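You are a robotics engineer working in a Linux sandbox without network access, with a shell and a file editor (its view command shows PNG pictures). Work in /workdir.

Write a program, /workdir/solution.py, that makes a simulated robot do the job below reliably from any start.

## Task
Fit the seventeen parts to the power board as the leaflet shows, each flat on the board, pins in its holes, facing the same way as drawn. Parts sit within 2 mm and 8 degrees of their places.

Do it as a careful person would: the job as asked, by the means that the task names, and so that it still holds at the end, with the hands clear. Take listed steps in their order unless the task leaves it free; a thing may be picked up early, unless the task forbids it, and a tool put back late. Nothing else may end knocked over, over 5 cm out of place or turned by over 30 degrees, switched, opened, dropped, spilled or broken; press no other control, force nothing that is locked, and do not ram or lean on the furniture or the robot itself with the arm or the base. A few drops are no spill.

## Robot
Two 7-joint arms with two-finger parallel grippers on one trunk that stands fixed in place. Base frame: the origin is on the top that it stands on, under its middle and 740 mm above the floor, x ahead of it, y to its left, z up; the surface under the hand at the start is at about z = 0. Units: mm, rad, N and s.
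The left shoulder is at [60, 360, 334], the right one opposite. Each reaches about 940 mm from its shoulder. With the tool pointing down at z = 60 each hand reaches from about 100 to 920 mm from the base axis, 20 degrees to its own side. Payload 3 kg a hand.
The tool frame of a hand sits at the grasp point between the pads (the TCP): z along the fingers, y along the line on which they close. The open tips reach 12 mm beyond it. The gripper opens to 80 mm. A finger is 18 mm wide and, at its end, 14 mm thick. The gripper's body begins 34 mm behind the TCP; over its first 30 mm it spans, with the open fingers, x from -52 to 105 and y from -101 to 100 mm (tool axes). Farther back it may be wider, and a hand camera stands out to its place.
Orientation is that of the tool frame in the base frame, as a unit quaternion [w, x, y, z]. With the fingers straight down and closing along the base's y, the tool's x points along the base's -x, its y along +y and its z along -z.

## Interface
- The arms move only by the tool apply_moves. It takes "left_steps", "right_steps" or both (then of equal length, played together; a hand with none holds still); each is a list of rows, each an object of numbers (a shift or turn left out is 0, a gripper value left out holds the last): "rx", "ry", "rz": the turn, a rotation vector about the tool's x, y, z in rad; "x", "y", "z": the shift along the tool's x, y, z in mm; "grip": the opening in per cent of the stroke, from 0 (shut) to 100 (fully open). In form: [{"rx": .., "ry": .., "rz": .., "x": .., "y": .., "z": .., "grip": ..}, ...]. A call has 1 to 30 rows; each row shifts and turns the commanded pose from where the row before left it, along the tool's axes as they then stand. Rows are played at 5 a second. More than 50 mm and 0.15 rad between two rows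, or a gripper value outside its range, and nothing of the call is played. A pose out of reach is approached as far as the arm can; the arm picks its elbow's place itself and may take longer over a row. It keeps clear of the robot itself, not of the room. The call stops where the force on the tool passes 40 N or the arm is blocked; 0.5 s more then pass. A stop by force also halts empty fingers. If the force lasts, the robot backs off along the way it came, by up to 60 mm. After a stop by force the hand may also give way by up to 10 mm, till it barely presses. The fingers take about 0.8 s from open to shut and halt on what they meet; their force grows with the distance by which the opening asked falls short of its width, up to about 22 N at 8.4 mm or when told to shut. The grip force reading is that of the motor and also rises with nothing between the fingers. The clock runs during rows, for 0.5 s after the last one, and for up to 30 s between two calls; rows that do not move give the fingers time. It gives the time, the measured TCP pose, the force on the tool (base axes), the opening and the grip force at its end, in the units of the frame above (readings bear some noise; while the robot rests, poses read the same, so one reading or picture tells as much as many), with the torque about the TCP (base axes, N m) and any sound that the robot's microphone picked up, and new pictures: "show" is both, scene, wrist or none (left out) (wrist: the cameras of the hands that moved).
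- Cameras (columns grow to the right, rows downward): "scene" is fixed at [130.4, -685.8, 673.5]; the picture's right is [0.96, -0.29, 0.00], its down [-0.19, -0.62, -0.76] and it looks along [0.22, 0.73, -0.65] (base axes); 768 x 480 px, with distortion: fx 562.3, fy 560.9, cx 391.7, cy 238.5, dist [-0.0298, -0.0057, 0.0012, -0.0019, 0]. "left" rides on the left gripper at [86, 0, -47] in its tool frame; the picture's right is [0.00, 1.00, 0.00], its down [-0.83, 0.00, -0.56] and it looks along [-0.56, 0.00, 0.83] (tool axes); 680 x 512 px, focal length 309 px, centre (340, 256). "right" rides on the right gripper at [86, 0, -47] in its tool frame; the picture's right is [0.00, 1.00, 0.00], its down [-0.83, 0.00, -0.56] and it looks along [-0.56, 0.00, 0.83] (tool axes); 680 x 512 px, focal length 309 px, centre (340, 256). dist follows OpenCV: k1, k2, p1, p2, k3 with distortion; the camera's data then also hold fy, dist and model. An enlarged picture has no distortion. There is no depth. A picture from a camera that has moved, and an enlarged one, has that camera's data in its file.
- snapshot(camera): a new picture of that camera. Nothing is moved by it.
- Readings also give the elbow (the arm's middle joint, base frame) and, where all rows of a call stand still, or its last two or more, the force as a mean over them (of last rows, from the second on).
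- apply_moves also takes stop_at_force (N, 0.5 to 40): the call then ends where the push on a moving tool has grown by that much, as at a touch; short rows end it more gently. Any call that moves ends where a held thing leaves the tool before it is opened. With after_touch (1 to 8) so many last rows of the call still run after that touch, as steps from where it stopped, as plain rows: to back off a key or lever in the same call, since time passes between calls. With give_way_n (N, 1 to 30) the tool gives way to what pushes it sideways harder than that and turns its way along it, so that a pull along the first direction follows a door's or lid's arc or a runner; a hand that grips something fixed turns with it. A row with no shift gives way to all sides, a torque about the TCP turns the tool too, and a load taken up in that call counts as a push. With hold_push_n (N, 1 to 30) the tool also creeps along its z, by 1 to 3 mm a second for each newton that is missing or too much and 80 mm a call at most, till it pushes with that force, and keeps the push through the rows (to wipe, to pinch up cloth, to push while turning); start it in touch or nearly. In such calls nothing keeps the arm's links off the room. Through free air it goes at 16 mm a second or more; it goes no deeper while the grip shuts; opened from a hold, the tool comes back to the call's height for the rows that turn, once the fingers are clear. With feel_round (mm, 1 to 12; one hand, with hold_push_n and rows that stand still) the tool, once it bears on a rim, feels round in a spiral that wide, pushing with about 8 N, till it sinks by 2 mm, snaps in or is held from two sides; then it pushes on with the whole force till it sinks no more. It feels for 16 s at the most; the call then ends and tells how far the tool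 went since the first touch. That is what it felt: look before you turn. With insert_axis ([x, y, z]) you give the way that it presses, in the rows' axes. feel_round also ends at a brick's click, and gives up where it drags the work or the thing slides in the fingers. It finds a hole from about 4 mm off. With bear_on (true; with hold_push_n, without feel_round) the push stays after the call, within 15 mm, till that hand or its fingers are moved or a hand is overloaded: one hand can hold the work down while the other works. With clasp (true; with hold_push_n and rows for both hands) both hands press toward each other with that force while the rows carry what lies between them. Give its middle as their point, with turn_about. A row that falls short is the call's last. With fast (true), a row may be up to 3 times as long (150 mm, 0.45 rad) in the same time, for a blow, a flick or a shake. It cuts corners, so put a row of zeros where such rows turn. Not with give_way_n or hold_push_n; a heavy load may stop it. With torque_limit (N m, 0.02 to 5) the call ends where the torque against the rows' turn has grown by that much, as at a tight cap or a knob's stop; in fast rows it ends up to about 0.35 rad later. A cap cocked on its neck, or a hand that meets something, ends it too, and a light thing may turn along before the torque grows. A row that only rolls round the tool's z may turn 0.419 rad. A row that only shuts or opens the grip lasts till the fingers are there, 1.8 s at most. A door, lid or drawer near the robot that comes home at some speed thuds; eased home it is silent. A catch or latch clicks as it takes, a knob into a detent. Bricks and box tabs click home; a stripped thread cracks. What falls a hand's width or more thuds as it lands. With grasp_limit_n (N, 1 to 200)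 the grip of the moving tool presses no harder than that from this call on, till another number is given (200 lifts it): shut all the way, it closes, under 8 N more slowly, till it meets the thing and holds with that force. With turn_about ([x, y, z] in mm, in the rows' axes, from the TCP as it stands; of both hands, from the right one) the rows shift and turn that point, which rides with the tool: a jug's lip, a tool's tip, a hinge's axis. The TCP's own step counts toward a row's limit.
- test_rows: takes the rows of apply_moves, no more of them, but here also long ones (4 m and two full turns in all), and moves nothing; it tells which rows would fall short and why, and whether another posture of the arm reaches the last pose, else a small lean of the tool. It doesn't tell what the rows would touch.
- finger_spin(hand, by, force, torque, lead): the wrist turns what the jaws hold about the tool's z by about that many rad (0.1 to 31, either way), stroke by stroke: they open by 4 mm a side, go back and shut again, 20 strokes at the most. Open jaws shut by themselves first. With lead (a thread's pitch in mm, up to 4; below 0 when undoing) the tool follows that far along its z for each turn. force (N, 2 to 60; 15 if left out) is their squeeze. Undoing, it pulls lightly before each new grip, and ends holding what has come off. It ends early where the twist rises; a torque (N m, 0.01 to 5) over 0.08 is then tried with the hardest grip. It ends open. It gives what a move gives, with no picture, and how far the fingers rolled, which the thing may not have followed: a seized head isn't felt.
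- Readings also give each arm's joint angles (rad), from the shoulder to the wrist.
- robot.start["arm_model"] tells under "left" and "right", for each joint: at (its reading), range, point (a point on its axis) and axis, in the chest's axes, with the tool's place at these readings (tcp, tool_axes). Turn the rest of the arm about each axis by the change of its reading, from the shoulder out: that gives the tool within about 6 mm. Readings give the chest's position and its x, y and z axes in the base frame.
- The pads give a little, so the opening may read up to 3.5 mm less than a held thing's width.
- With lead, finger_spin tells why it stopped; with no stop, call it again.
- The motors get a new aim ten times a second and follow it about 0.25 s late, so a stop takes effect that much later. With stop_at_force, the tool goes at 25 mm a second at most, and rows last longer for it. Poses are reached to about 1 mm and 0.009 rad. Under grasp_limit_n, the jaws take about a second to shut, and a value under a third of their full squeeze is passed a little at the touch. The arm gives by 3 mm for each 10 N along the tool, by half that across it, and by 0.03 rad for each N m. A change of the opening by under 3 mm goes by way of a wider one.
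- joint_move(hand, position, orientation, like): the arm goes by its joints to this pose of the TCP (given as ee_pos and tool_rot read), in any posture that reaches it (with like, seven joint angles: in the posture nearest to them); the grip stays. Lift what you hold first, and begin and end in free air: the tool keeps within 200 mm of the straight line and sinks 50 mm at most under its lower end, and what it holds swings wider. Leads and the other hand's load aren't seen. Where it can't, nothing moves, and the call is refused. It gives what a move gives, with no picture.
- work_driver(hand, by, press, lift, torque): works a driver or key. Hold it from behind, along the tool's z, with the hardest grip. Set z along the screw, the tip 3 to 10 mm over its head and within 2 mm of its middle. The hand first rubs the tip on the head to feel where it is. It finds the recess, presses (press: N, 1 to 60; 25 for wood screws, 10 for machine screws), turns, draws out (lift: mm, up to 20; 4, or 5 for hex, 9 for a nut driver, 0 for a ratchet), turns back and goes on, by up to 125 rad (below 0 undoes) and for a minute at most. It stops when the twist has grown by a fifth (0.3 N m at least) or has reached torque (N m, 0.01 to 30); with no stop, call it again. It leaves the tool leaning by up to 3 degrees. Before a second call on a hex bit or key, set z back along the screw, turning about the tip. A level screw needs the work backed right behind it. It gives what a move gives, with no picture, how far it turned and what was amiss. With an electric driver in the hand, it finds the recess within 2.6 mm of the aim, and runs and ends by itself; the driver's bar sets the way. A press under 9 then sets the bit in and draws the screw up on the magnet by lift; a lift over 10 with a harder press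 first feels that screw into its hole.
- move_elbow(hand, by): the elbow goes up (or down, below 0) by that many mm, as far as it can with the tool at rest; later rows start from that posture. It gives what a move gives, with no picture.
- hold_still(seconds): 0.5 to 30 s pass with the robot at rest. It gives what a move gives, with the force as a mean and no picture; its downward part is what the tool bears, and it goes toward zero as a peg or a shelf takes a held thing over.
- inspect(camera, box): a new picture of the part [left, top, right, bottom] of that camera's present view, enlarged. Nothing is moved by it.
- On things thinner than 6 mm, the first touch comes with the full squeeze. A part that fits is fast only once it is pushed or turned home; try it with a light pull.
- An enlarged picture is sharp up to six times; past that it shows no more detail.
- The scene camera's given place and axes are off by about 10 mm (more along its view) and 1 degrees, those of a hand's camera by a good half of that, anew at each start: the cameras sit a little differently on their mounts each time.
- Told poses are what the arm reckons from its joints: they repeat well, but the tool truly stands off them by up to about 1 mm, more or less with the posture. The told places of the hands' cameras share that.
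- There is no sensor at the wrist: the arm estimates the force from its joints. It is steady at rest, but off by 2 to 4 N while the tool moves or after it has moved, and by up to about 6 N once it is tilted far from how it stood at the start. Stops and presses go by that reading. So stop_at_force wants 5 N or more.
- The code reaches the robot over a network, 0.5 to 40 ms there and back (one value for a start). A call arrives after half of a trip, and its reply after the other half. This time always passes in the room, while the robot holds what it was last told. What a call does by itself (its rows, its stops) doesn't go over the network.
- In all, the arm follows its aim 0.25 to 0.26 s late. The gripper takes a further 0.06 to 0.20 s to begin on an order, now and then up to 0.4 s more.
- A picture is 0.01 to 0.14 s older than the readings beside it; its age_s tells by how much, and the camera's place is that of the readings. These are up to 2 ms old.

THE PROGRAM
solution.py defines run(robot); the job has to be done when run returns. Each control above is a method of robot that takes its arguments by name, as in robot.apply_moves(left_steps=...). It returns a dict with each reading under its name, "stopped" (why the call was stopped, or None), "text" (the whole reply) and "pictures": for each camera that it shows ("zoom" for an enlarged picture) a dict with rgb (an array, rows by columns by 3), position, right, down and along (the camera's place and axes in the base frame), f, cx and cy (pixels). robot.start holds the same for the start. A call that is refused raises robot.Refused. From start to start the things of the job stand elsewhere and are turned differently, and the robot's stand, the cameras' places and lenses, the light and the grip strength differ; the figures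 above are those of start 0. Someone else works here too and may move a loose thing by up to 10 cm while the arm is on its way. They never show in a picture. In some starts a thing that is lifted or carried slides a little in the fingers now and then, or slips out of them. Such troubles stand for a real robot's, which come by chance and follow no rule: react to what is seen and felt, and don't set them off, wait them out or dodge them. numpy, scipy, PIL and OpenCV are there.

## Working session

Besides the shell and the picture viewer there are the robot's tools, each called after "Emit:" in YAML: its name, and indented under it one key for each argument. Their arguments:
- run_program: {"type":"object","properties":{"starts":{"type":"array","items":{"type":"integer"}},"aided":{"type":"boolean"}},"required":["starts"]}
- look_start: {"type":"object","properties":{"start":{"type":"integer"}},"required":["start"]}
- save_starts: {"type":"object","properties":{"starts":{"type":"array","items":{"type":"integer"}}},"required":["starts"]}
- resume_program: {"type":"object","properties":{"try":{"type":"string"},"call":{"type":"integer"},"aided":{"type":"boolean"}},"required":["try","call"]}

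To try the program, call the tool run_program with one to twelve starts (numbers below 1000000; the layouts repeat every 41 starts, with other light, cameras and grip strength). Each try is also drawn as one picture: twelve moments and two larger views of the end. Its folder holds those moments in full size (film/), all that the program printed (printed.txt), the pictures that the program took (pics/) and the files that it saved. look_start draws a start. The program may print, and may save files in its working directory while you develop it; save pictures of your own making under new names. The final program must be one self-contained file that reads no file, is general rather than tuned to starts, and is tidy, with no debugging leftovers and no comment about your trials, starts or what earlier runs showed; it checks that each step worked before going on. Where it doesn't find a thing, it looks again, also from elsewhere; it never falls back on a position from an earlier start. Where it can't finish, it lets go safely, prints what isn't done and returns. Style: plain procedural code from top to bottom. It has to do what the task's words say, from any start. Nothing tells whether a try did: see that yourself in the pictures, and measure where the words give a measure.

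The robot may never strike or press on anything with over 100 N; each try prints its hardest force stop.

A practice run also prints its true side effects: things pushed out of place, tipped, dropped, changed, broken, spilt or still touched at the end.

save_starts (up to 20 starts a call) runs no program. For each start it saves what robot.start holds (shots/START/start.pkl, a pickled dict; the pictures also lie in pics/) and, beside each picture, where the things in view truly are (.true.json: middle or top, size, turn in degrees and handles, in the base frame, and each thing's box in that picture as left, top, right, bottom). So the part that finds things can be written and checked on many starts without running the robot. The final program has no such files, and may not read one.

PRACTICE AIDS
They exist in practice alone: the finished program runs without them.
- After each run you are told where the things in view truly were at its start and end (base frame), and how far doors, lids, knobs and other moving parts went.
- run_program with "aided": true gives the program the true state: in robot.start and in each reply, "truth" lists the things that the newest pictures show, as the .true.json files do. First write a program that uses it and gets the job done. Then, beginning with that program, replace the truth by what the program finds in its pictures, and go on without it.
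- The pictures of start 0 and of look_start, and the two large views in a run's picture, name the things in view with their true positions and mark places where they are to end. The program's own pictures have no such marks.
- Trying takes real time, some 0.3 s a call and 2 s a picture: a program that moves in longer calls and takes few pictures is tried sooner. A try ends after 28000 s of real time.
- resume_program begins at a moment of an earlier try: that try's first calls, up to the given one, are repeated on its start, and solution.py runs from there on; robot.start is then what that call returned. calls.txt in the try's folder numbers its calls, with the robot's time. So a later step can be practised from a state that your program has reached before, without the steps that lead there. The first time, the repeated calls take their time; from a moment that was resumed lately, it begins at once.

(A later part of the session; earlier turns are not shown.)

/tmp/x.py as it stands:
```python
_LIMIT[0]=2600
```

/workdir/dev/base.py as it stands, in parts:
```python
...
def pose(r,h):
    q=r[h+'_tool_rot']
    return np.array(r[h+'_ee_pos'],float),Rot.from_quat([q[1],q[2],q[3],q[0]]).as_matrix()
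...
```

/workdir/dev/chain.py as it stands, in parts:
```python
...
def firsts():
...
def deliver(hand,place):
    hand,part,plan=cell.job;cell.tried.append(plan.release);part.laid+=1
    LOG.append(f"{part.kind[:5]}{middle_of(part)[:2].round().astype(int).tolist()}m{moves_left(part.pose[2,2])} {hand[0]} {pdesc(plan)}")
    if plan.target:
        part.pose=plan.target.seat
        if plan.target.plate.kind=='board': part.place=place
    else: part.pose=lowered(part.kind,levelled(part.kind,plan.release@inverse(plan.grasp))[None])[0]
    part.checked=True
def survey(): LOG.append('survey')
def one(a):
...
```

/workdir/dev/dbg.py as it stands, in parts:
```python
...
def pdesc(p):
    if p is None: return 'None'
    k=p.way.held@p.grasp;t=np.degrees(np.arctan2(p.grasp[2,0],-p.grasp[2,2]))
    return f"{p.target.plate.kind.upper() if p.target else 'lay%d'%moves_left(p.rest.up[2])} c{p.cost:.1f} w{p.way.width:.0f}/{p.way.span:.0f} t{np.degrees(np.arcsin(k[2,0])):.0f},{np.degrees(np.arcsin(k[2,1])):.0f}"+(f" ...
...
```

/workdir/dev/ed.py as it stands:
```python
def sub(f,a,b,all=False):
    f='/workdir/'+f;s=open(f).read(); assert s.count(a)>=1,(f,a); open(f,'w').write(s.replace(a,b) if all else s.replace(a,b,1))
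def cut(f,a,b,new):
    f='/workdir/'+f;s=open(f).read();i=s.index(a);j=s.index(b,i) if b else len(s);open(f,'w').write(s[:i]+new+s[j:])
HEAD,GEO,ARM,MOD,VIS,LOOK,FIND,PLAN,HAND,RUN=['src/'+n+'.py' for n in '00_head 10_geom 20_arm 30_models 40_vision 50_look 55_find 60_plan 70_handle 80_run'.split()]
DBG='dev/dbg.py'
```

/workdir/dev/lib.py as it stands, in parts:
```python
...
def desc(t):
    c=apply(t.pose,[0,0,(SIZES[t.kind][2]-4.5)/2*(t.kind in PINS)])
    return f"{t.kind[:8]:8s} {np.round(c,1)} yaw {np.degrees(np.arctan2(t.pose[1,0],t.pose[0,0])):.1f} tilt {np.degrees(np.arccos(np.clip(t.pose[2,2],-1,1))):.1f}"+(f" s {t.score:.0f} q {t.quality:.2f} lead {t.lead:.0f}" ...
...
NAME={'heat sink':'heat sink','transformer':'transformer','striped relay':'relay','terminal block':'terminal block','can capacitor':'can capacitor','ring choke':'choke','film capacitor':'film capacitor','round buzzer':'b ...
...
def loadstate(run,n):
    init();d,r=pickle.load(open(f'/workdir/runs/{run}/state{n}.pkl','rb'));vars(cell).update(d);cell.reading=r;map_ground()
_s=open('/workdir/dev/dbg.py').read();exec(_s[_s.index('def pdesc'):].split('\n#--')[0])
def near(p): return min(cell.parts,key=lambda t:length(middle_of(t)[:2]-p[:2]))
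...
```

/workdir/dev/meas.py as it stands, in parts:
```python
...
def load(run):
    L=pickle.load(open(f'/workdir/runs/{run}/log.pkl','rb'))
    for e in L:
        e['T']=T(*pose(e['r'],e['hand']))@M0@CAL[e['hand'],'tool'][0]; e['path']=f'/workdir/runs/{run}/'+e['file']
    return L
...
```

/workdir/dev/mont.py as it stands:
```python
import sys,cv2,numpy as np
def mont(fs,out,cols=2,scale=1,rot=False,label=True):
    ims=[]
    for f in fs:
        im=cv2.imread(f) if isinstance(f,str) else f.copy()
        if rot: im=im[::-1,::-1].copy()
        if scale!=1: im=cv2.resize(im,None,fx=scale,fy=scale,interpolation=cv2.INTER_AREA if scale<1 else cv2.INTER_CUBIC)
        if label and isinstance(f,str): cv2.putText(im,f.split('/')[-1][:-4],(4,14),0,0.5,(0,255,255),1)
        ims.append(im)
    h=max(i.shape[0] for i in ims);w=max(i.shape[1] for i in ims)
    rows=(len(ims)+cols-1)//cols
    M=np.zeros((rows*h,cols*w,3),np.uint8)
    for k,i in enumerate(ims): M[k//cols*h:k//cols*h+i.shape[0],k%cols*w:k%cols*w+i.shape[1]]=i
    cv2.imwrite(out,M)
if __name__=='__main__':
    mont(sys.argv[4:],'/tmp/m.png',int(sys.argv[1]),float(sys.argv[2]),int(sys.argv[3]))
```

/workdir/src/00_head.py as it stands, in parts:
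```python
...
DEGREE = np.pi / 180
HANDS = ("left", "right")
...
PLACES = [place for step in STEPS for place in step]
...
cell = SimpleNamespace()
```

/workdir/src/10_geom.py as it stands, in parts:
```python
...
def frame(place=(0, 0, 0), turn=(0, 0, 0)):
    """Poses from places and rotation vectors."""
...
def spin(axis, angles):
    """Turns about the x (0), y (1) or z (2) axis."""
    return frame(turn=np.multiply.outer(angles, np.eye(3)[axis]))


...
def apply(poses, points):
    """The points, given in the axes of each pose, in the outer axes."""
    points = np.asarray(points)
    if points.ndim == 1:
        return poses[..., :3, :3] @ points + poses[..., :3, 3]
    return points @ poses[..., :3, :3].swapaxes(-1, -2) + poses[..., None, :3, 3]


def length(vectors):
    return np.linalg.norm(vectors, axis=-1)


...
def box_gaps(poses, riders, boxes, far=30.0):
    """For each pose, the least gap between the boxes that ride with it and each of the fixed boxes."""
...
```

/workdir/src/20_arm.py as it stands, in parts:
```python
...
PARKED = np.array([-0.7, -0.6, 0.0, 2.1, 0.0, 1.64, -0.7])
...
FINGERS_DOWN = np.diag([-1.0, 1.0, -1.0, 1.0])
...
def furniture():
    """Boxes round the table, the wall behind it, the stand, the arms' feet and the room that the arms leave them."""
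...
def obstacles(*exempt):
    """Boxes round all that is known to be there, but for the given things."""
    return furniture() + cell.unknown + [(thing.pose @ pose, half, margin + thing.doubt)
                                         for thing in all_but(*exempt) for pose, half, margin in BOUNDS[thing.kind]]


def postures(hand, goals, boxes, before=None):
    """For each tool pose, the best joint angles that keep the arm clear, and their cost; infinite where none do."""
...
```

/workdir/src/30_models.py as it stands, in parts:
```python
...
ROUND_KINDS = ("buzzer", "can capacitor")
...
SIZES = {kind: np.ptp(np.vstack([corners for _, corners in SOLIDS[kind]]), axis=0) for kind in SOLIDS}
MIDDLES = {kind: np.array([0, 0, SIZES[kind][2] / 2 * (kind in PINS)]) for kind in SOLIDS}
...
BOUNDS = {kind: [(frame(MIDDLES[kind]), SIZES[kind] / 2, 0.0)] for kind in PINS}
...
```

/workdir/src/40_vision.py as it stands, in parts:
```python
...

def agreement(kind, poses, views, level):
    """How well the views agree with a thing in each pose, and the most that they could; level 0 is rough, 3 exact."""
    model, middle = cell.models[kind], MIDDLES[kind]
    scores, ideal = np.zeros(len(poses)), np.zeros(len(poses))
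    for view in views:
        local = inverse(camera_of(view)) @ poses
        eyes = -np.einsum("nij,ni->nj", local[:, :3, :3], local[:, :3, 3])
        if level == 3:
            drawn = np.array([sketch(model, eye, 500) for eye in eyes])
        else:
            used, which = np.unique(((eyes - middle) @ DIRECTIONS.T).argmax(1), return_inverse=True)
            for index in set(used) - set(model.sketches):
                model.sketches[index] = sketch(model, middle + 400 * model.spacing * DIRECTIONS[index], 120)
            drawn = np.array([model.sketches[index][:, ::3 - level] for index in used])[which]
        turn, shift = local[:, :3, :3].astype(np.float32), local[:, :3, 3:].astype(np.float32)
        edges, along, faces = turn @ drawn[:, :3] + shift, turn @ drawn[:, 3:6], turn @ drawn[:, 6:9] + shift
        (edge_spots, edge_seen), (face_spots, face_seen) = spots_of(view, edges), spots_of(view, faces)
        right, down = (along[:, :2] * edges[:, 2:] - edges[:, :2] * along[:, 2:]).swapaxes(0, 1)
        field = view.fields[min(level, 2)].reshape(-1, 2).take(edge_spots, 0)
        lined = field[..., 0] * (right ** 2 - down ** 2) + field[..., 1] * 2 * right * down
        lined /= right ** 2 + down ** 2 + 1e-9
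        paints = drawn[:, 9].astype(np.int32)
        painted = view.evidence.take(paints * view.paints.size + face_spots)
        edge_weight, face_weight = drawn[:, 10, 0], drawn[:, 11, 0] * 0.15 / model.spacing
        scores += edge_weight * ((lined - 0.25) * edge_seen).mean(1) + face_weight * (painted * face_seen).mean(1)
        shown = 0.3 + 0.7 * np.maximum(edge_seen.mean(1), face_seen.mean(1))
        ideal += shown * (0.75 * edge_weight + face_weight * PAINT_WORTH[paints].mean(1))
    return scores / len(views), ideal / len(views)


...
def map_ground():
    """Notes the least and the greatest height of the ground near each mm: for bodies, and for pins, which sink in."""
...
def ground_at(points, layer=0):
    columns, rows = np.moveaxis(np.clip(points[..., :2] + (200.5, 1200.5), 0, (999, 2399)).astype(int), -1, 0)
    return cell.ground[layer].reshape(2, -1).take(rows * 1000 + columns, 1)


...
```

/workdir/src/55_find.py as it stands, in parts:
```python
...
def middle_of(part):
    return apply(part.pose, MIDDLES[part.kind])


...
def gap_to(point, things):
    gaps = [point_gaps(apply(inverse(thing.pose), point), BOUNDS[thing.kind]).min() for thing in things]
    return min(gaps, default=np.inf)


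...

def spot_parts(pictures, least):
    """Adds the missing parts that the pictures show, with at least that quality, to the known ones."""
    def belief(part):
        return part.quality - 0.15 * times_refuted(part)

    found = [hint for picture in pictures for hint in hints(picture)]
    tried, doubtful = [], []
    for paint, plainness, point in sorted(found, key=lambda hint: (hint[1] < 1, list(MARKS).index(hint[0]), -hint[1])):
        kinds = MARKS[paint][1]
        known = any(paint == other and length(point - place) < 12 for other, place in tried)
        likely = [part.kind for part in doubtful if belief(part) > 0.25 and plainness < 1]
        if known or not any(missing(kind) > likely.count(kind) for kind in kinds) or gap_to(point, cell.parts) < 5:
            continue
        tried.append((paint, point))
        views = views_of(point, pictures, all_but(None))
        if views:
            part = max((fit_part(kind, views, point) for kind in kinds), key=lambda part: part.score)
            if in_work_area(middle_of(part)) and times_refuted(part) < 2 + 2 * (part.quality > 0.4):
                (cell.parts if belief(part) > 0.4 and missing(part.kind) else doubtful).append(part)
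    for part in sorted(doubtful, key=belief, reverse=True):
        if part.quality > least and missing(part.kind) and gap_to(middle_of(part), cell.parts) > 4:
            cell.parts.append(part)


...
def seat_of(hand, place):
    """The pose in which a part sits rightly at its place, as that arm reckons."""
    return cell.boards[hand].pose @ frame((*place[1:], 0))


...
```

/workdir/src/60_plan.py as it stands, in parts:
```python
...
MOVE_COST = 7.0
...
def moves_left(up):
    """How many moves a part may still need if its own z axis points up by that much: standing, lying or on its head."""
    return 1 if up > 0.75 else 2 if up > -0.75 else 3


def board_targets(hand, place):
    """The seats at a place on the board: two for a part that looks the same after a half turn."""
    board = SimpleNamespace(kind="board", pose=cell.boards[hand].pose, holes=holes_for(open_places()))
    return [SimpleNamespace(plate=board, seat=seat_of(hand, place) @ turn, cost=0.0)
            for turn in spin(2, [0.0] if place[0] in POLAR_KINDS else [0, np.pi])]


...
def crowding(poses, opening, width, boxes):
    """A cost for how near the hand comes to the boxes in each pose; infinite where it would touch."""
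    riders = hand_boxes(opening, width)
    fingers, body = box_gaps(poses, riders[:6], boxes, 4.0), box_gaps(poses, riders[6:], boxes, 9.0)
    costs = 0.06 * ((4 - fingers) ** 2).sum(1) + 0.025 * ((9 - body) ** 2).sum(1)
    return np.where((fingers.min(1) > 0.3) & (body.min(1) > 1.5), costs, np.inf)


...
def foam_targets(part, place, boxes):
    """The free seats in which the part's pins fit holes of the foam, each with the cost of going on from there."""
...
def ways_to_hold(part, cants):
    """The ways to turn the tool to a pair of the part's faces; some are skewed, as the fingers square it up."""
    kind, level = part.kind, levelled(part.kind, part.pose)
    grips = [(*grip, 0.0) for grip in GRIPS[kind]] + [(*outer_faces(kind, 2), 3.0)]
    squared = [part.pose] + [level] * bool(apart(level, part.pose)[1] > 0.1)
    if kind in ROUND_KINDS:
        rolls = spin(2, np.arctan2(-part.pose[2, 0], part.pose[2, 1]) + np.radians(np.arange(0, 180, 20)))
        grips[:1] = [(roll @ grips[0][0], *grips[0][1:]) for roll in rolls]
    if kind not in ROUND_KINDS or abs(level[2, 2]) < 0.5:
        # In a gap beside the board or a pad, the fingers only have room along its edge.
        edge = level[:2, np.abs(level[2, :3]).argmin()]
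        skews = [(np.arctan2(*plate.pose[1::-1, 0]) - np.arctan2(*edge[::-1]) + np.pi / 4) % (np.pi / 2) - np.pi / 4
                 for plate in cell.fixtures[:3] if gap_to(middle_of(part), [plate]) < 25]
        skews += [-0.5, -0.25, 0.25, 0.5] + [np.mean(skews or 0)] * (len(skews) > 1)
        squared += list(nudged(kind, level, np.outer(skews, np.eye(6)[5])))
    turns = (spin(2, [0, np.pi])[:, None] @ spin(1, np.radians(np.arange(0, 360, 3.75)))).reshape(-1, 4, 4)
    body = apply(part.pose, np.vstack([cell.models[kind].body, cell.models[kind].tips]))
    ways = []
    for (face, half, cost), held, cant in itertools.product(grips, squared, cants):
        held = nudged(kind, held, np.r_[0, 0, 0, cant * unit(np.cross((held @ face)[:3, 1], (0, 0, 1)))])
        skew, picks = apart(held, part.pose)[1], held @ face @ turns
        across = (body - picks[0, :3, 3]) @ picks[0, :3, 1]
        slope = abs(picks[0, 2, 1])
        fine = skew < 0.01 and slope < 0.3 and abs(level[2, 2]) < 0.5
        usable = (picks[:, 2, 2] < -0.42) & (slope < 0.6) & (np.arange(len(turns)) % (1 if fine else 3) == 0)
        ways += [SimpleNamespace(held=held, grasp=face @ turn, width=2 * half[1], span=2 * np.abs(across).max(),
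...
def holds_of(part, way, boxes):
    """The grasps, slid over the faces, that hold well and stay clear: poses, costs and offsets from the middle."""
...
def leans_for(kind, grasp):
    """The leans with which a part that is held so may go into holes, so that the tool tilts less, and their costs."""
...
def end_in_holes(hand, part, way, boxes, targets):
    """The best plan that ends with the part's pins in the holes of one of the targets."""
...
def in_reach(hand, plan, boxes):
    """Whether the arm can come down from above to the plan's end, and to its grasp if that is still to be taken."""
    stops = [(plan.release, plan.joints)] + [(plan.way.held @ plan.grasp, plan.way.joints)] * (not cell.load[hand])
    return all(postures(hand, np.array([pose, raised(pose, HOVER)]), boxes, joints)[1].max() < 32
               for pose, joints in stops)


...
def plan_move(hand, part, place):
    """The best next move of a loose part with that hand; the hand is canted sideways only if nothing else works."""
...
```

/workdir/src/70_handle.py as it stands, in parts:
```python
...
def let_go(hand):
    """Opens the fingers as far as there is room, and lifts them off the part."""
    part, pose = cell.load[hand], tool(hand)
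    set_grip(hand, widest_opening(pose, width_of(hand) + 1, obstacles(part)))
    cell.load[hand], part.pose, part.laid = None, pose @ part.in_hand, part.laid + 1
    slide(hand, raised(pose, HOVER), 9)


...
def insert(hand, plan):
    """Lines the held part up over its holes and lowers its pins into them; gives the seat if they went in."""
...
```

```bash
cd /workdir; cat src/30_models.py; cat /tmp/chain1.txt
```

```text
# ---------------------------------------------------------------- what the things look like

def holes_for(places):
    return np.array([(x + dx, y + dy, 0.0) for kind, x, y in places for dx, dy in PINS[kind]]).reshape(-1, 3)


def block(paint, xs, ys, zs):
    """A box-shaped solid; a single number stands for a width about the middle."""
    return paint, grid(*[(-span / 2, span / 2) if np.isscalar(span) else span for span in (xs, ys, zs)])


def drum(paint, rings, centre=(0, 0), angles=np.arange(0, 360, 15)):
    """An upright round solid through rings given as radius and height."""
    return paint, np.array([(centre[0] + radius * np.cos(angle), centre[1] + radius * np.sin(angle), height)
                            for radius, height in rings for angle in np.radians(angles)])


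def ring_piece(paint, first, last, half_depth, half_width):
    """The piece of the choke's upright ring between two angles from its top."""
    section = drum(paint, [(1, 0)], angles=np.arange(0, 360, 30))[1] * (half_depth, half_width, 0) + (7.6, 0, 0)
    ends = frame((0, 0, 14.25)) @ spin(1, np.radians([first - 90, last - 90]))
    return paint, apply(ends, section).reshape(-1, 3)


def cushion(paint, width, depth, zs, rim):
    """A box-shaped solid with its edges taken off."""
    inner = (width - 2 * rim, depth - 2 * rim, (zs[0] + rim, zs[1] - rim))
    spans = [(width, *inner[1:]), (inner[0], depth, inner[2]), (*inner[:2], zs)]
    return paint, np.vstack([block(paint, *span)[1] for span in spans])


LEAFLET_LEAN = spin(1, 31 * DEGREE)
LEAFLET_DRAWINGS = [(90, 190, 202, 247), (-22, 67, 197, 250), (-202, -122, 205, 242), (70, 157, 97, 137),
                    (-42, 67, 105, 157), (-155, -75, 100, 137), (70, 157, 8, 32), (-45, 45, 32, 70),
                    (-186, -85, 18, 79)]
SOLIDS = {
    "buzzer": [drum("black", [(8.5, 0), (8.5, 11.9)]), drum("any", [(1.6, 10), (1.6, 11.95)])],
    "white socket": [block("ivory", 22, 9.8, (0, 12.8)), block("dim ivory", 20.2, 8, (11, 12.85))],
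    "red socket": [block("red", 14, 9.8, (0, 12.8)), block("dim red", 12.2, 8, (11, 12.85))],
    "terminal block": [block("green", 22.8, 12.9, (0, 17))]
    + [block("black", (x - 2.3, x + 2.3), (-6.5, -4), (2.9, 9.4)) for x in (-7.5, 0, 7.5)]
    + [drum("metal", [(2.7, 15), (2.7, 17.05)], (x, 0), np.arange(0, 360, 30)) for x in (-7.5, 0, 7.5)],
    "relay": [block("black", 15.5, 28.7, (0, 16.8)), block("white", 15.2, (9.6, 14.1), (15, 16.85)),
              block("print", 13, (-11, 7), (15, 16.85))],
    "choke": [block("cream", 22, 15.8, (0, 2.7))]
    + [ring_piece("enamel", first, first + 32, 2.8, 2.8) for first in (-32, 0, 148, 180)]
    + [ring_piece("copper", side + first, side + first + 31, 4.0, 6.5)
       for side in (0, 180) for first in (31, 60, 89, 118)],
    "film capacitor": [block("yellow", 11.3, 25.8, (0, 20.9))],
    "transformer": [block("black", 30.9, 23.7, (0, 6.6)), block("black", 34.7, 11.9, (6.6, 31.4)),
                    cushion("yellow", 22.3, 25.4, (9, 28.3), 1.2), drum("dot", [(2.3, 25), (2.3, 28.4)], (-6, 10.2))],
    "can capacitor": [drum("blue", [(10.2, 0), (11, 1.1), (11, 30.6), (10, 32)]),
                      drum("metal", [(8.7, 30), (8.7, 32.05)]),
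                      drum("stripe", [(11.08, 4.9), (11.08, 30.7), (10.1, 32.1), (6.4, 4.9), (6.4, 32.1)],
                           angles=np.linspace(-119, -61, 5))],
    "heat sink": [block("metal", 34, 2.8, (0, 37.8)), block("black", 10, (-5.5, 0), (6, 15))]
    + [block("metal", (x - 0.65, x + 0.65), 13.7, (0, 37.8)) for x in (-16.9, -12.75, -8.6, 8.6, 12.75, 16.9)],
    "board": [block("black", 280, 156, (-24, -8)), block("board", 236, 144, (-12, 0))],
    "pad": [block("metal", 166, 159, (-18, -8)), block("foam", 160, 153, (-13, 0))],
    "leaflet": [(paint, apply(LEAFLET_LEAN, corners)) for paint, corners in [block("paper", (0, 1), 424, (3, 305))]
                + [block("drawing", (-0.2, 0.5), span[:2], span[2:]) for span in LEAFLET_DRAWINGS]],
}
TELLING_PAINTS = {"pin": 2.5, "dot": 3.0, "white": 2.0, "stripe": 2.0}
ROUND_KINDS = ("buzzer", "can capacitor")
POLAR_KINDS = ("terminal block", "relay", "transformer", "can capacitor", "heat sink")
SIZES = {kind: np.ptp(np.vstack([corners for _, corners in SOLIDS[kind]]), axis=0) for kind in SOLIDS}
MIDDLES = {kind: np.array([0, 0, SIZES[kind][2] / 2 * (kind in PINS)]) for kind in SOLIDS}

# Boxes that the hands keep out of, in each thing's own axes.
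BOUNDS = {kind: [(frame(MIDDLES[kind]), SIZES[kind] / 2, 0.0)] for kind in PINS}
BOUNDS["board"] = [box((-140, 140), (-78, 78), (-24, -8)), box((-125, 125), (-72, 72), (-12, 0))]
BOUNDS["board"] += [box((side * 108, side * 125), (-72, 72), (0, 2)) for side in (1, -1)]
BOUNDS["board"] += [box((x - 2.5, x + 2.5), (y - 2.5, y + 2.5), (-8, -4.2), margin=2.5)
                    for x, y in grid((-132, 132), (-68, 68))]
BOUNDS["pad"] = [box((-83, 83), (-79.5, 79.5), (-18, -8)), box((-80, 80), (-76.5, 76.5), (-18, 0))]
BOUNDS["leaflet"] = [box((0, 3), (-212, 212), (0, 305), LEAFLET_LEAN), box((0, 190), (-212, 212), (0, 2))]

# For each paint: the hue and how far it strays (degrees), then the ranges of saturation and of brightness.
PAINTS = {
    "any": (0, 180, 0.0, 1.0, 0.0, 99.0), "pin": (0, 180, 0.0, 1.0, 0.0, 99.0),
    "table": (0, 180, 0.0, 0.07, 0.62, 1.2), "foam": (352, 12, 0.2, 0.48, 0.6, 2.5),
    "board": (152, 12, 0.3, 1.0, 0.5, 1.6), "paper": (0, 180, 0.0, 0.25, 0.8, 3.0),
    "drawing": (140, 25, 0.22, 1.0, 0.15, 2.0), "metal": (0, 180, 0.0, 0.25, 0.1, 9.0),
    "black": (0, 180, 0.0, 0.3, 0.0, 0.85), "print": (0, 180, 0.0, 0.25, 0.0, 9.0),
    "white": (0, 180, 0.0, 0.2, 1.15, 9.0), "ivory": (42, 36, 0.11, 0.22, 0.8, 9.0),
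    "cream": (35, 22, 0.14, 0.35, 0.45, 9.0), "red": (3, 10, 0.55, 1.0, 0.5, 9.0),
    "dot": (3, 10, 0.55, 1.0, 0.5, 9.0), "green": (116, 20, 0.34, 1.0, 0.4, 9.0),
    "yellow": (44, 8, 0.48, 1.0, 0.5, 9.0), "blue": (224, 14, 0.36, 1.0, 0.3, 9.0),
    "dim ivory": (42, 60, 0.06, 0.35, 0.2, 9.0), "dim red": (3, 12, 0.5, 1.0, 0.05, 1.4),
    "copper": (22, 13, 0.4, 1.0, 0.12, 9.0), "enamel": (132, 25, 0.28, 1.0, 0.12, 9.0),
    "stripe": (0, 180, 0.0, 0.2, 0.8, 9.0),
}
PAINT_NAMES = list(PAINTS)
PAINT_WORTH = np.float32([{"any": 0, "pin": 0, "metal": 0.15, "print": 0.5}.get(name, 1) for name in PAINTS])
GROUND_BRIGHTNESS = {"table": 1.0, "foam": 1.75, "board": 0.95}


def sphere_points(count):
    """Directions spread evenly over the sphere."""
    height, angle = (np.arange(count) + 0.5) * 2 / count - 1, np.arange(count) * np.pi * (3 - 5 ** 0.5)
    return np.c_[np.sqrt(1 - height ** 2) * np.cos(angle), np.sqrt(1 - height ** 2) * np.sin(angle), height]


DIRECTIONS = sphere_points(400)


def build_model(kind):
    """Points spread over the faces and along the edges of a thing's solids, and the planes that bound them."""
    pins = [drum("pin", [(0.55, 1), (0.55, -3.3), (0.1, -PIN_LENGTH)], pin, np.arange(0, 360, 45))
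            for pin in PINS.get(kind, [])]
    spacing = 0.6 if kind in PINS else 4.0
    planes, faces, edges = [], [], []
    for paint, corners in SOLIDS[kind] + pins:
        hull, weight = ConvexHull(corners), TELLING_PAINTS.get(paint, 1)
        planes.append(np.unique(hull.equations.round(5), axis=0))
        triangles, normals = corners[hull.simplices], hull.equations[:, :3]
        sides = triangles[:, 1:] - triangles[:, :1]
        areas = np.cumsum(length(np.cross(sides[:, 0], sides[:, 1])) / 2)
        chosen = np.searchsorted(areas, np.arange(spacing ** 2, areas[-1], 3 * spacing ** 2 / weight))
        shares = np.outer(np.arange(len(chosen)), (0.7548777, 0.5698403)) % 1
        shares = np.where(shares.sum(1, keepdims=True) > 1, 1 - shares, shares)
        points = triangles[chosen, 0] + np.einsum("ni,nij->nj", shares, sides[chosen])
        faces.append(np.c_[points, normals[chosen], np.full(len(chosen), PAINT_NAMES.index(paint))])
        for (one, corner), two in np.ndenumerate(hull.neighbors):
            bend = normals[one] @ normals[two]
            if one < two and {"drawing": 1, "print": 1, "stripe": 0.5}.get(paint, -1) < bend < 0.9999:
                start, end = np.delete(triangles[one], corner, 0)
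                count = round(length(end - start) * weight / spacing)
                edges += [np.r_[start + (end - start) * (index + 0.5) / count, unit(end - start), normals[one],
                                normals[two], bend < 0.6] for index in range(count)]
    body = np.vstack([corners for _, corners in SOLIDS[kind]])
    edges = np.array(edges)
    body = np.vstack([body[ConvexHull(body).vertices], edges[edges[:, 2] >= 0][::len(edges) // 70 + 1, :3]])
    return SimpleNamespace(planes=np.vstack(planes), starts=np.cumsum([0] + [len(own) for own in planes[:-1]]),
                           faces=np.vstack(faces), edges=edges, body=body, spacing=spacing, sketches={},
                           tips=np.reshape([(*pin, -PIN_LENGTH) for pin in PINS.get(kind, [])], (-1, 3)))


def in_sight(model, points, eye):
    """Which of the points no solid of the model hides from the eye."""
    rates = unit(eye - points) @ model.planes[:, :3].T + 1e-9
    reach = -(points @ model.planes[:, :3].T + model.planes[:, 3] + 0.02) / rates
    enter = np.maximum.reduceat(np.where(rates < 0, reach, 0), model.starts, 1)
    leave = np.minimum.reduceat(np.where(rates > 0, reach, np.inf), model.starts, 1)
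    return (np.maximum(enter, 0) >= leave).all(1)


def outline(model, eye):
    """The edge points that show from the eye, each with its direction."""
    toward = eye - model.edges[:, :3]
    one, two = (model.edges[:, 6:9] * toward).sum(1) > 0, (model.edges[:, 9:12] * toward).sum(1) > 0
    edges = model.edges[(one != two) | (one & (model.edges[:, 12] > 0)), :6]
    return edges[in_sight(model, edges[:, :3], eye)]


def sketch(model, eye, count):
    """So many points on the edges and on the faces that show from the eye, with their whole length and area."""
    edges = outline(model, eye)
    faces = model.faces[((eye - model.faces[:, :3]) * model.faces[:, 3:6]).sum(1) > 0]
    faces = faces[in_sight(model, faces[:, :3], eye)]
    lengths = np.cumsum(length(np.cross(edges[:, 3:6], unit(eye - edges[:, :3])))) * model.spacing
    # A face that is seen at a glancing angle mirrors what is behind it, so its paint counts for little.
    facing = np.maximum((faces[:, 3:6] * unit(eye - faces[:, :3])).sum(1) - 0.25, 0)
    areas = np.cumsum(facing) * 4.5 * model.spacing ** 2
    shares = (np.arange(count) + 0.5) / count
    edges = edges[np.searchsorted(lengths, shares * lengths[-1])]
    faces = faces[np.searchsorted(areas, shares * areas[-1])]
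    return np.c_[edges, faces[:, :3], faces[:, 6], np.tile((lengths[-1], areas[-1]), (count, 1))].astype(np.float32).T
```

```bash
cd /workdir; cat > /tmp/e2.py <<'EOF'
exec(open('/workdir/dev/ed.py').read())
sub(VIS,'def agreement(kind, poses, views, level):','def agreement(kind, poses, views, level, model=None):')
sub(VIS,'''    model, middle = cell.models[kind], MIDDLES[kind]
    scores, ideal''','''    model, middle = model or cell.models[kind], MIDDLES[kind]
    scores, ideal''')
sub(FIND,'def spot_parts(','''def fin_ends_quality(sink, views):
    """How well the ends of a heat sink's fins show; a pad's rim has long edges like theirs, but no such ends."""
    model = cell.models[sink.kind]
    ends = SimpleNamespace(**vars(model) | {"edges": model.edges[np.abs(model.edges[:, 5]) < 0.5]})
    return np.divide(*agreement(sink.kind, sink.pose[None], views, 3, ends))[0]


def spot_parts(''')
sub(FIND,'''key=lambda part: part.score)
''','''key=lambda part: part.score)
            if part.kind == "heat sink":
                part.quality = min(part.quality, fin_ends_quality(part, views) + 0.33)
''')
sub(PLAN,'''    if kind not in ROUND_KINDS or abs(level[2, 2]) < 0.5:
''','''    tips = apply(part.pose, cell.models[kind].tips)
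    plugged = part.pose[2, 2] > 0.97 and np.all(tips[:, 2] < ground_at(tips)[0] - 2.5)
    if not plugged and (kind not in ROUND_KINDS or abs(level[2, 2]) < 0.5):
''')
sub(PLAN,'''    body = apply(part.pose, np.vstack([cell.models[kind].body, cell.models[kind].tips]))
    ways = []''','''    body, ways = np.vstack([apply(part.pose, cell.models[kind].body), tips]), []''')
EOF
python3 /tmp/e2.py; cat > /tmp/t10.py <<'EOF'
import sys;sys.path.insert(0,'/workdir/dev')
from chain import *
for k,v in sorted(firsts().items()):
    loadstate(*v);F=furniture();L=pickle.load(open(f'runs/{v[0]}/log.pkl','rb'))
    for t in cell.parts:
        g=box_gaps(t.pose[None],BOUNDS[t.kind],[F[i] for i in(2,5,10)]).min()
        if g<5:
            d=min(length(middle_of(t)-u['centre']) for e in L[:34] for u in e['truth'] if NAME.get(u['name'])==t.kind)
            print(k,desc(t),round(g,1),round(d))
EOF
python3 /tmp/t10.py; cat /tmp/chain1.txt
```

```text
034_start27 [265. -80.] 26 19s
```

```bash
sleep 240; cat /tmp/chain1.txt | cut -c1-420
```

```text
034_start27 [265. -80.] 26 19s
033_start26 [215. -80.] 31 41s
036_start413 [215.  20.] 27 29s
036_start419 [265.  20.] 29 24s
026_start17 [ 265. -130.] 24 24s
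036_start415 [215.  70.] 28 27s
036_start419 [265.  70.] 27 18s
027_start19 [215. -30.] 43 84s 
   ok ('relay', -54, -3) 5: relay[197, 428]m1 l lay2 c20.1 w15/27 t56,-0>-34 | relay[223, -226]m2 r lay2 c22.9 w15/16 t41,-0>41 | relay[248, 199]m2 r lay2 c29.2 w15/16 t-22,0>-22 | relay[318, -38]m2 r lay2 c15.7 w29/29 t7,1>8 | relay[283, -234]m2 r BOARD c9.8 w29/29 t45,0>-39 l6 
   FAIL ('relay', -16, -3) 12: relay[248, 199]m2 r lay2 c36.2 w15/16 t-22,0>-22 | relay[248, 199]m2 l lay2 c43.4 w15/16 t38,-0>38 | relay[248, 199]m2 r lay2 c50.8 w15/16 t-26,0>-26 | relay[248, 199]m2 l lay2 c58.8 w15/16 t-4,-0>-4 | relay[248, 199]m2 r lay2 c66.3 w15/16 t7,0>8 | relay[248, 199]m2 l lay2 c73.6 w15/16 t49,0>48 left relay    [243.9 178.3  32.3] yaw -66.0 tilt 90.0 s 178 q 0.63 lead 112
026_start13 [ 215. -130.] 26 190s 
   FAIL ('white socket', 95, -29) 0:  left white so [ 125.5 -246.3    8.9] yaw -123.7 tilt 10.9 s 117 q 0.65 lead 54
027_start21 [265. -30.] 28 33s
```

```bash
cd /workdir; ls runs/chain; cat > /tmp/t9.py <<'EOF'
exec(open('/workdir/dev/lib.py').read())
loadstate('chain',sys.argv[1]);pl=PLACES[int(sys.argv[1].split('_')[-1])];cell.tried=[]
for t in cell.fixtures+[t for t in cell.parts if not t.place]: print(desc(t)[:60])
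f=[t for t in cell.parts if t.kind==pl[0] and not t.place][0];f.laid=0
T=foam_targets(f,pl,obstacles(f))
print([pdesc(plan_move(h,f,pl)) for h in HANDS])
for t in T:
    f.pose=t.seat;print(t.seat[:2,3].round(),np.degrees(np.arctan2(t.seat[1,0],t.seat[0,0])).round(),round(t.cost,1),[pdesc(plan_move(h,f,pl)) for h in HANDS])
boxes=obstacles(f);kind=pl[0]
for tilt in (0,-25,25,45):
  for turn in range(4):
    grasp = frame((0, 0, SIZES[kind][2] - 2), (0, 0, turn * np.pi / 2)) @ FINGERS_DOWN @ spin(1, tilt*DEGREE);width=SIZES[kind][1 - turn % 2]
    g=np.array([seat_of('left',pl)])@grasp@frame((0,0,-5))
    print(tilt,turn,crowding(g,width+5,width,boxes),[postures(h,g,boxes,PARKED)[1][0].round(1).item() for h in HANDS],end='; ')
  print()
EOF
python3 /tmp/t9.py 02719_-30_8
```

```text
state02613_-130_1.pkl
state02719_-30_8.pkl
board    [215. -30.  24.] yaw -89.9 tilt 0.1
pad      [232.4 240.9  18. ] yaw -96.0 tilt 0.0
pad      [ 235.2 -287.9   18. ] yaw -97.4 tilt 0.0
leaflet  [370.3 -51.9   0. ] yaw -4.9 tilt 0.0
film cap [ 328.1 -193.1   13. ] yaw 151.9 tilt 89.4 s 124 q 
film cap [ 122.4 -119.1   10. ] yaw 170.3 tilt 41.9 s 172 q 
transfor [ 347.6 -315.1   18.2] yaw -136.7 tilt 1.0 s 265 q 
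can capa [ 227.  -400.4   11.1] yaw 171.7 tilt 89.5 s 206 q 
can capa [ 282.  -435.3   12.3] yaw 155.4 tilt 95.2 s 233 q 
choke    [296.3 274.4  32.6] yaw 114.0 tilt 0.0 s 148 q 0.47
heat sin [360.3 208.1   7. ] yaw 7.1 tilt 89.8 s 289 q 0.48 
heat sin [294.3 116.7  18.5] yaw 144.7 tilt 132.6 s 221 q 0.
relay    [243.9 178.3  32.3] yaw -66.0 tilt 90.0 s 178 q 0.6
['lay2 c15.7 w15/16 t45,-0>45', 'lay2 c15.3 w15/16 t26,-0>26']
[234. 250.] -96.0 11.5 ['BOARD c13.2 w15/16 t-34,0>-34 l0', 'BOARD c14.1 w15/16 t-22,0>-23 l0']
[229. 208.] -96.0 9.4 ['BOARD c12.5 w15/16 t22,-0>22 l-0', 'BOARD c12.7 w15/16 t-22,0>-23 l0']
0 0 [0.] [1.0, 1.6]; 0 1 [0.] [1.0, 1.1]; 0 2 [0.] [1.5, 1.1]; 0 3 [0.] [1.0, 1.1]; 
-25 0 [0.] [3.4, 1.4]; -25 1 [0.] [inf, inf]; -25 2 [0.] [1.4, 15.4]; -25 3 [0.] [0.7, 0.8]; 
25 0 [0.] [1.0, 15.4]; 25 1 [0.] [0.8, 0.8]; 25 2 [0.] [4.6, 0.9]; 25 3 [0.] [2.1, 2.2]; 
45 0 [inf] [1.0, 16.0]; 45 1 [0.07] [0.8, 0.8]; 45 2 [inf] [15.9, 1.0]; 45 3 [inf] [inf, inf]; 
```

```bash
cd /workdir; cat > /tmp/t11.py <<'EOF'
exec(open('/workdir/dev/lib.py').read())
loadstate('chain',sys.argv[1]);pl=PLACES[int(sys.argv[1].split('_')[-1])];cell.tried=[]
f=[t for t in cell.parts if t.kind==pl[0] and not t.place][0];f.laid=0;print(f.pose.round(2))
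boxes=obstacles(f);T=foam_targets(f,pl,boxes)
for hand in HANDS:
    ways=ways_to_hold(f,[0.]);picks=np.array([frame((0,0,8))@w.held@w.grasp for w in ways]);J,E=postures(hand,picks,boxes)
    for w,j,e,p in zip(ways,J,E,picks):
        w.joints=j
        if len(leans_for(f.kind,w.grasp)[0]) and w.span-w.width<1.5:
            H=holds_of(f,w,boxes)
            r=[end_in_holes(hand,f,w,boxes,t) if np.isfinite(e) else None for t in (T,board_targets(hand,pl))]
            print(hand[0],round(np.degrees(np.arcsin(p[2,0]))),round(e,1),len(H[0]),[(pdesc(q),in_reach(hand,q,boxes)) for q in r if q])
EOF
python3 /tmp/t11.py 02719_-30_8;  cat /tmp/chain1.txt | cut -c1-420 | tail -n +14
```

```text
[[  0.41   0.     0.91 238.3 ]
 [ -0.91  -0.     0.41 175.75]
 [  0.    -1.     0.    32.35]
 [  0.     0.     0.     1.  ]]
l 38 1.4 133 []
l 41 1.2 132 []
l 45 1.0 128 []
l 49 0.9 110 []
l 52 0.8 70 []
l 56 0.7 34 []
l 60 0.7 8 []
l 64 0.7 0 []
l -64 0.9 0 []
l -60 0.9 0 []
l -56 0.9 0 []
l -52 0.9 0 []
l -49 1.1 0 []
l -45 1.2 14 []
l -41 1.4 54 []
l -38 1.7 109 []
l -34 1.9 134 []
l -30 2.3 138 []
l -26 2.7 142 []
l -22 2.9 142 []
r 38 0.7 133 []
r 41 0.8 132 []
r 45 0.8 128 []
r 49 0.8 110 []
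r 52 0.8 70 []
r 56 0.9 34 []
r 60 0.9 8 []
r 64 1.0 0 []
r -64 1.1 0 []
r -60 0.9 0 []
r -56 0.9 0 []
r -52 0.9 0 []
r -49 0.9 0 []
r -45 0.9 14 []
r -41 0.9 54 []
r -38 0.9 109 []
r -34 0.9 134 []
r -30 0.9 138 []
r -26 0.9 142 []
r -22 1.0 142 []
033_start25 [265. 120.] 27 20s
036_start416 [215. 120.] 32 40s 
   ok ('relay', -54, -3) 5: relay[262, 339]m2 l lay2 c22.5 w15/16 t45,-0>45 | relay[262, 339]m2 l lay2 c30.0 w15/16 t-38,0>-34 | relay[411, 296]m2 l lay2 c18.8 w21/21 t-1,2>0 | relay[287, -114]m2 l PAD c17.2 w29/29 t-26,0>61 l-3 | relay[241, 455]m1 l BOARD c5.3 w15/16 t34,-0>34 l-0
```

```bash
cd /workdir; grep -n "laid" src/*.py; cat /tmp/chain1.txt | cut -c1-420 | tail -n +17; ps aux | grep chain | head -3
```

```text
src/40_vision.py:369:                           checked=False, laid=0)
src/55_find.py:155:    if seen.quality < (0.05 if fitted and place_of(hand, seen) else 0.15 if times_refuted(part) or part.laid else 0.3):
src/60_plan.py:99:        target.cost += max(cost - 0.8, 0) + MOVE_COST * part.laid * (moves_left(part.pose[2, 2]) == 1)
src/60_plan.py:106:    return next((pad for pad in cell.fixtures[1:3] if not part.laid and is_over(pad, tips, 2).any()), None)
src/60_plan.py:247:        cost += MOVE_COST * part.laid * (moves_left(-down[2]) >= moves_left(part.pose[2, 2]))
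src/70_handle.py:152:    cell.load[hand], part.pose, part.laid = None, pose @ part.in_hand, part.laid + 1
```

```bash
cd /workdir; pkill -f chain.py; cat > /tmp/e3.py <<'EOF'
exec(open('/workdir/dev/ed.py').read())
sub(VIS,'laid=0)','laid=[])')
sub(PLAN,'MOVE_COST * part.laid * (moves_left(part.pose[2, 2]) == 1)','MOVE_COST * len(part.laid) * (moves_left(part.pose[2, 2]) == 1)')
sub(PLAN,'''        cost += MOVE_COST * part.laid * (moves_left(-down[2]) >= moves_left(part.pose[2, 2]))
''','''        if moves_left(-down[2]) >= moves_left(part.pose[2, 2]):
            cost += MOVE_COST * sum(1 + (up @ down < -0.9) for up in part.laid)
''')
sub(HAND,'''    """Opens the fingers as far as there is room, and lifts them off the part."""''','''    """Opens the fingers as far as there is room, notes which side of the part is up, and lifts them off it."""''')
sub(HAND,'''    cell.load[hand], part.pose, part.laid = None, pose @ part.in_hand, part.laid + 1
''','''    cell.load[hand], part.pose = None, pose @ part.in_hand
    part.laid.append(part.pose[2, :3])
''')
sub('/workdir/dev/lib.py','vars(cell).update(d);cell.reading=r;map_ground()','vars(cell).update(d);cell.reading=r;map_ground()\n    for t in cell.parts: t.laid=t.laid if isinstance(t.laid,list) else [t.pose[2,:3]]*int(t.laid)')
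sub('/workdir/dev/chain.py',';part.laid+=1','')
sub('/workdir/dev/chain.py','    part.checked=True\ndef survey','    part.checked=True;part.laid.append(part.pose[2,:3])\ndef survey')
EOF
python3 /tmp/e3.py; timeout 570 python3 dev/chain.py 1 "[(x,y) for y in (-80,20,-130,70,-30,120,-180) for x in (215,265)]+[(315,y) for y in (-480,-430,-380,-330,-280,-230,-180,170)]" 2>&1 | cut -c1-420
```

```text
multiprocessing.pool.RemoteTraceback: 
"""
Traceback (most recent call last):
  File "/workdir/dev/chain.py", line 38, in one
    LOG.clear();ok=fill(pl);total+=len(LOG)
                   ~~~~^^^^
  File "/workdir/src/80_run.py", line 17, in fill
    elif not any(move_part(part, place) for part in own):
             ~~~^^^^^^^^^^^^^^^^^^^^^^^^^^^^^^^^^^^^^^^^
  File "/workdir/src/80_run.py", line 17, in <genexpr>
    elif not any(move_part(part, place) for part in own):
                 ~~~~~~~~~^^^^^^^^^^^^^
  File "/workdir/src/70_handle.py", line 283, in move_part
    plans[hand] = plan_move(hand, part, place)
                  ~~~~~~~~~^^^^^^^^^^^^^^^^^^^
  File "/workdir/src/60_plan.py", line 345, in plan_move
    plan = best_plan(hand, part, place, [way for way in ways if way.cost < np.inf], boxes)
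  File "/workdir/src/60_plan.py", line 320, in best_plan
    ends += [(way.cost + rest.cost, way, rest) for rest in rests_for(part, way.grasp)]
                                                           ~~~~~~~~~^^^^^^^^^^^^^^^^^
  File "/workdir/src/60_plan.py", line 248, in rests_for
    cost += MOVE_COST * sum(1 + (up @ down < -0.9) for up in part.laid)
                                                             ^^^^^^^^^
TypeError: 'int' object is not iterable
"""

The above exception was the direct cause of the following exception:

Traceback (most recent call last):
  File "/workdir/dev/chain.py", line 52, in <module>
    Pool(2).map(one,A,1)
    ~~~~~~~~~~~^^^^^^^^^
TypeError: 'int' object is not iterable
Traceback (most recent call last):
  File "/tmp/e3.py", line 13, in <module>
    sub('/workdir/dev/lib.py','vars(cell).update(d);cell.reading=r;map_ground()','vars(cell).update(d);cell.reading=r;map_ground()\n    for t in cell.parts: t.laid=t.laid if isinstance(t.laid,list) else [t.pose[2,:3]]*int(t.laid)')
    ~~~^^^^^^^^^^^^^^^^^^^^^^^^^^^^^^^^^^^^^^^^^^^^^^^^^^^^^^^^^^^^^^^^^^^^^^^^^^^^^^^^^^^^^^^^^^^^^^^^^^^^^^^^^^^^^^^^^^^^^^^^^^^^^^^^^^^^^^^^^^^^^^^^^^^^^^^^^^^^^^^^^^^^^^^^^^^^^^^^^^^^^^^^^^^^^^^^^^^^^^^^^^^^^^^^^^^^^^^^^^^^^^^^
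  File "<string>", line 2, in sub
FileNotFoundError: [Errno 2] No such file or directory: '/workdir//workdir/dev/lib.py'
```

```bash
cd /workdir; (echo "exec(open('/workdir/dev/ed.py').read())"; tail -3 /tmp/e3.py | sed "s#'/workdir/dev/#'dev/#") > /tmp/e4.py; python3 /tmp/e4.py; timeout 570 python3 dev/chain.py 1 "[(x,y) for y in (-80,20,-130,70,-30,120,-180) for x in (215,265)]+[(315,y) for y in (-480,-430,-380,-330,-280,-230,-180,170)]" 2>&1 | cut -c1-420
```

```text
034_start27 [265. -80.] 26 20s
033_start26 [215. -80.] 31 38s
036_start413 [215.  20.] 27 28s
036_start419 [265.  20.] 29 26s
026_start17 [ 265. -130.] 24 26s
036_start415 [215.  70.] 28 26s
036_start419 [265.  70.] 27 18s
027_start19 [215. -30.] 31 38s
027_start21 [265. -30.] 28 32s
026_start13 [ 215. -130.] 26 189s 
   FAIL ('white socket', 95, -29) 0:  left white so [ 125.5 -246.3    8.9] yaw -123.7 tilt 10.9 s 117 q 0.65 lead 54
036_start416 [215. 120.] 32 37s
033_start25 [265. 120.] 27 20s
036_start415 [ 265. -180.] 26 78s 
   FAIL ('red socket', 95, -58) 0:  left red sock [ 149.  -286.2    8.8] yaw 179.1 tilt 178.2 s 69 q 0.62 lead 16
027_start19 [ 315. -480.] 24 16s
033_start24 [ 315. -430.] 28 28s
034_start52 [ 315. -380.] 27 36s
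034_start20 [ 215. -180.] 30 202s 
   FAIL ('white socket', 95, -29) 0:  left white so [ 205.2 -333.1    8.8] yaw 52.1 tilt 13.2 s 83 q 0.49 lead 32
034_start29 [ 315. -330.] 25 31s
026_start12 [ 315. -230.] 21 13s
026_start14 [ 315. -280.] 28 27s
036_start416 [ 315. -180.] 27 24s
036_start413 [315. 170.] 25 22s
```

```bash
cd /workdir; cat > /tmp/t11.py <<'EOF'
exec(open('/workdir/dev/lib.py').read())
for a in sys.argv[1:]:
  loadstate('chain',a);pl=PLACES[int(a.split('_')[-1])];cell.tried=[]
  f=[t for t in cell.parts if t.kind==pl[0] and not t.place][0];print(desc(f))
  print([desc(t)[:42] for t in cell.fixtures+cell.parts if t is not f and gap_to(middle_of(f),[t])<40],[round(gap_to(middle_of(f),[t])) for t in cell.fixtures[:3]])
  boxes=obstacles(f)
  for hand in HANDS:
    ways=ways_to_hold(f,[0.,-.14,.14,-.28,.28]);picks=np.array([frame((0,0,8))@w.held@w.grasp for w in ways]);J,E=postures(hand,picks,boxes)
    n=[len(holds_of(f,w,boxes)[0]) if np.isfinite(e) else 0 for w,e in zip(ways,E)]
    print(hand,len(ways),np.isfinite(E).sum(),E.min().round(1),np.count_nonzero(n))
EOF
ls runs/chain; python3 /tmp/t11.py 02613_-130_1 036415_-180_2 03420_-180_1
```

```text
state02613_-130_1.pkl
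state02719_-30_8.pkl
state03420_-180_1.pkl
state036415_-180_2.pkl
white so [ 125.5 -246.3    8.9] yaw -123.7 tilt 10.9 s 117 q 0.65 lead 54
['board    [ 215.  -130.    24.7] yaw -90.3 '] [11, 268, 52]
left 1540 519 12.1 0
right 1540 425 1.0 0
red sock [ 149.  -286.2    8.8] yaw 179.1 tilt 178.2 s 69 q 0.62 lead 16
['board    [ 265. -180.   24.] yaw -89.9 til'] [38, 288, 82]
left 1100 316 14.1 0
right 1100 301 1.2 0
white so [ 205.2 -333.1    8.8] yaw 52.1 tilt 13.2 s 83 q 0.49 lead 32
['board    [ 215. -180.   24.] yaw -90.0 til', 'pad      [ 215.5 -441.7   18. ] yaw -89.9 '] [13, 320, 26]
left 1540 373 10.4 0
right 1540 556 0.9 0
```

```bash
cd /workdir; cat dev/mk.sh; : > /tmp/x.py; dev/mk.sh /tmp/x.py; tail -3 solution.py; awk 'length>120' src/*.py
```

```text
#!/bin/bash
cd /workdir; cat src/*.py > solution.py; [ "$1" = final ] || cat dev/dbg.py $1 >> solution.py; python3 -c "import ast;ast.parse(open('solution.py').read())"; wc -l solution.py
2285 solution.py
    d,r=pickle.load(open(f'/workdir/runs/{run}/state{n}.pkl','rb'));vars(cell).update(d)
    cell.robot=robot;robot.n=n;cell.reading=robot.start;cell.models={k:build_model(k) for k in SOLIDS};map_ground()
def _near(*p): return min(cell.parts,key=lambda t:length(middle_of(t)[:2]-p))
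```

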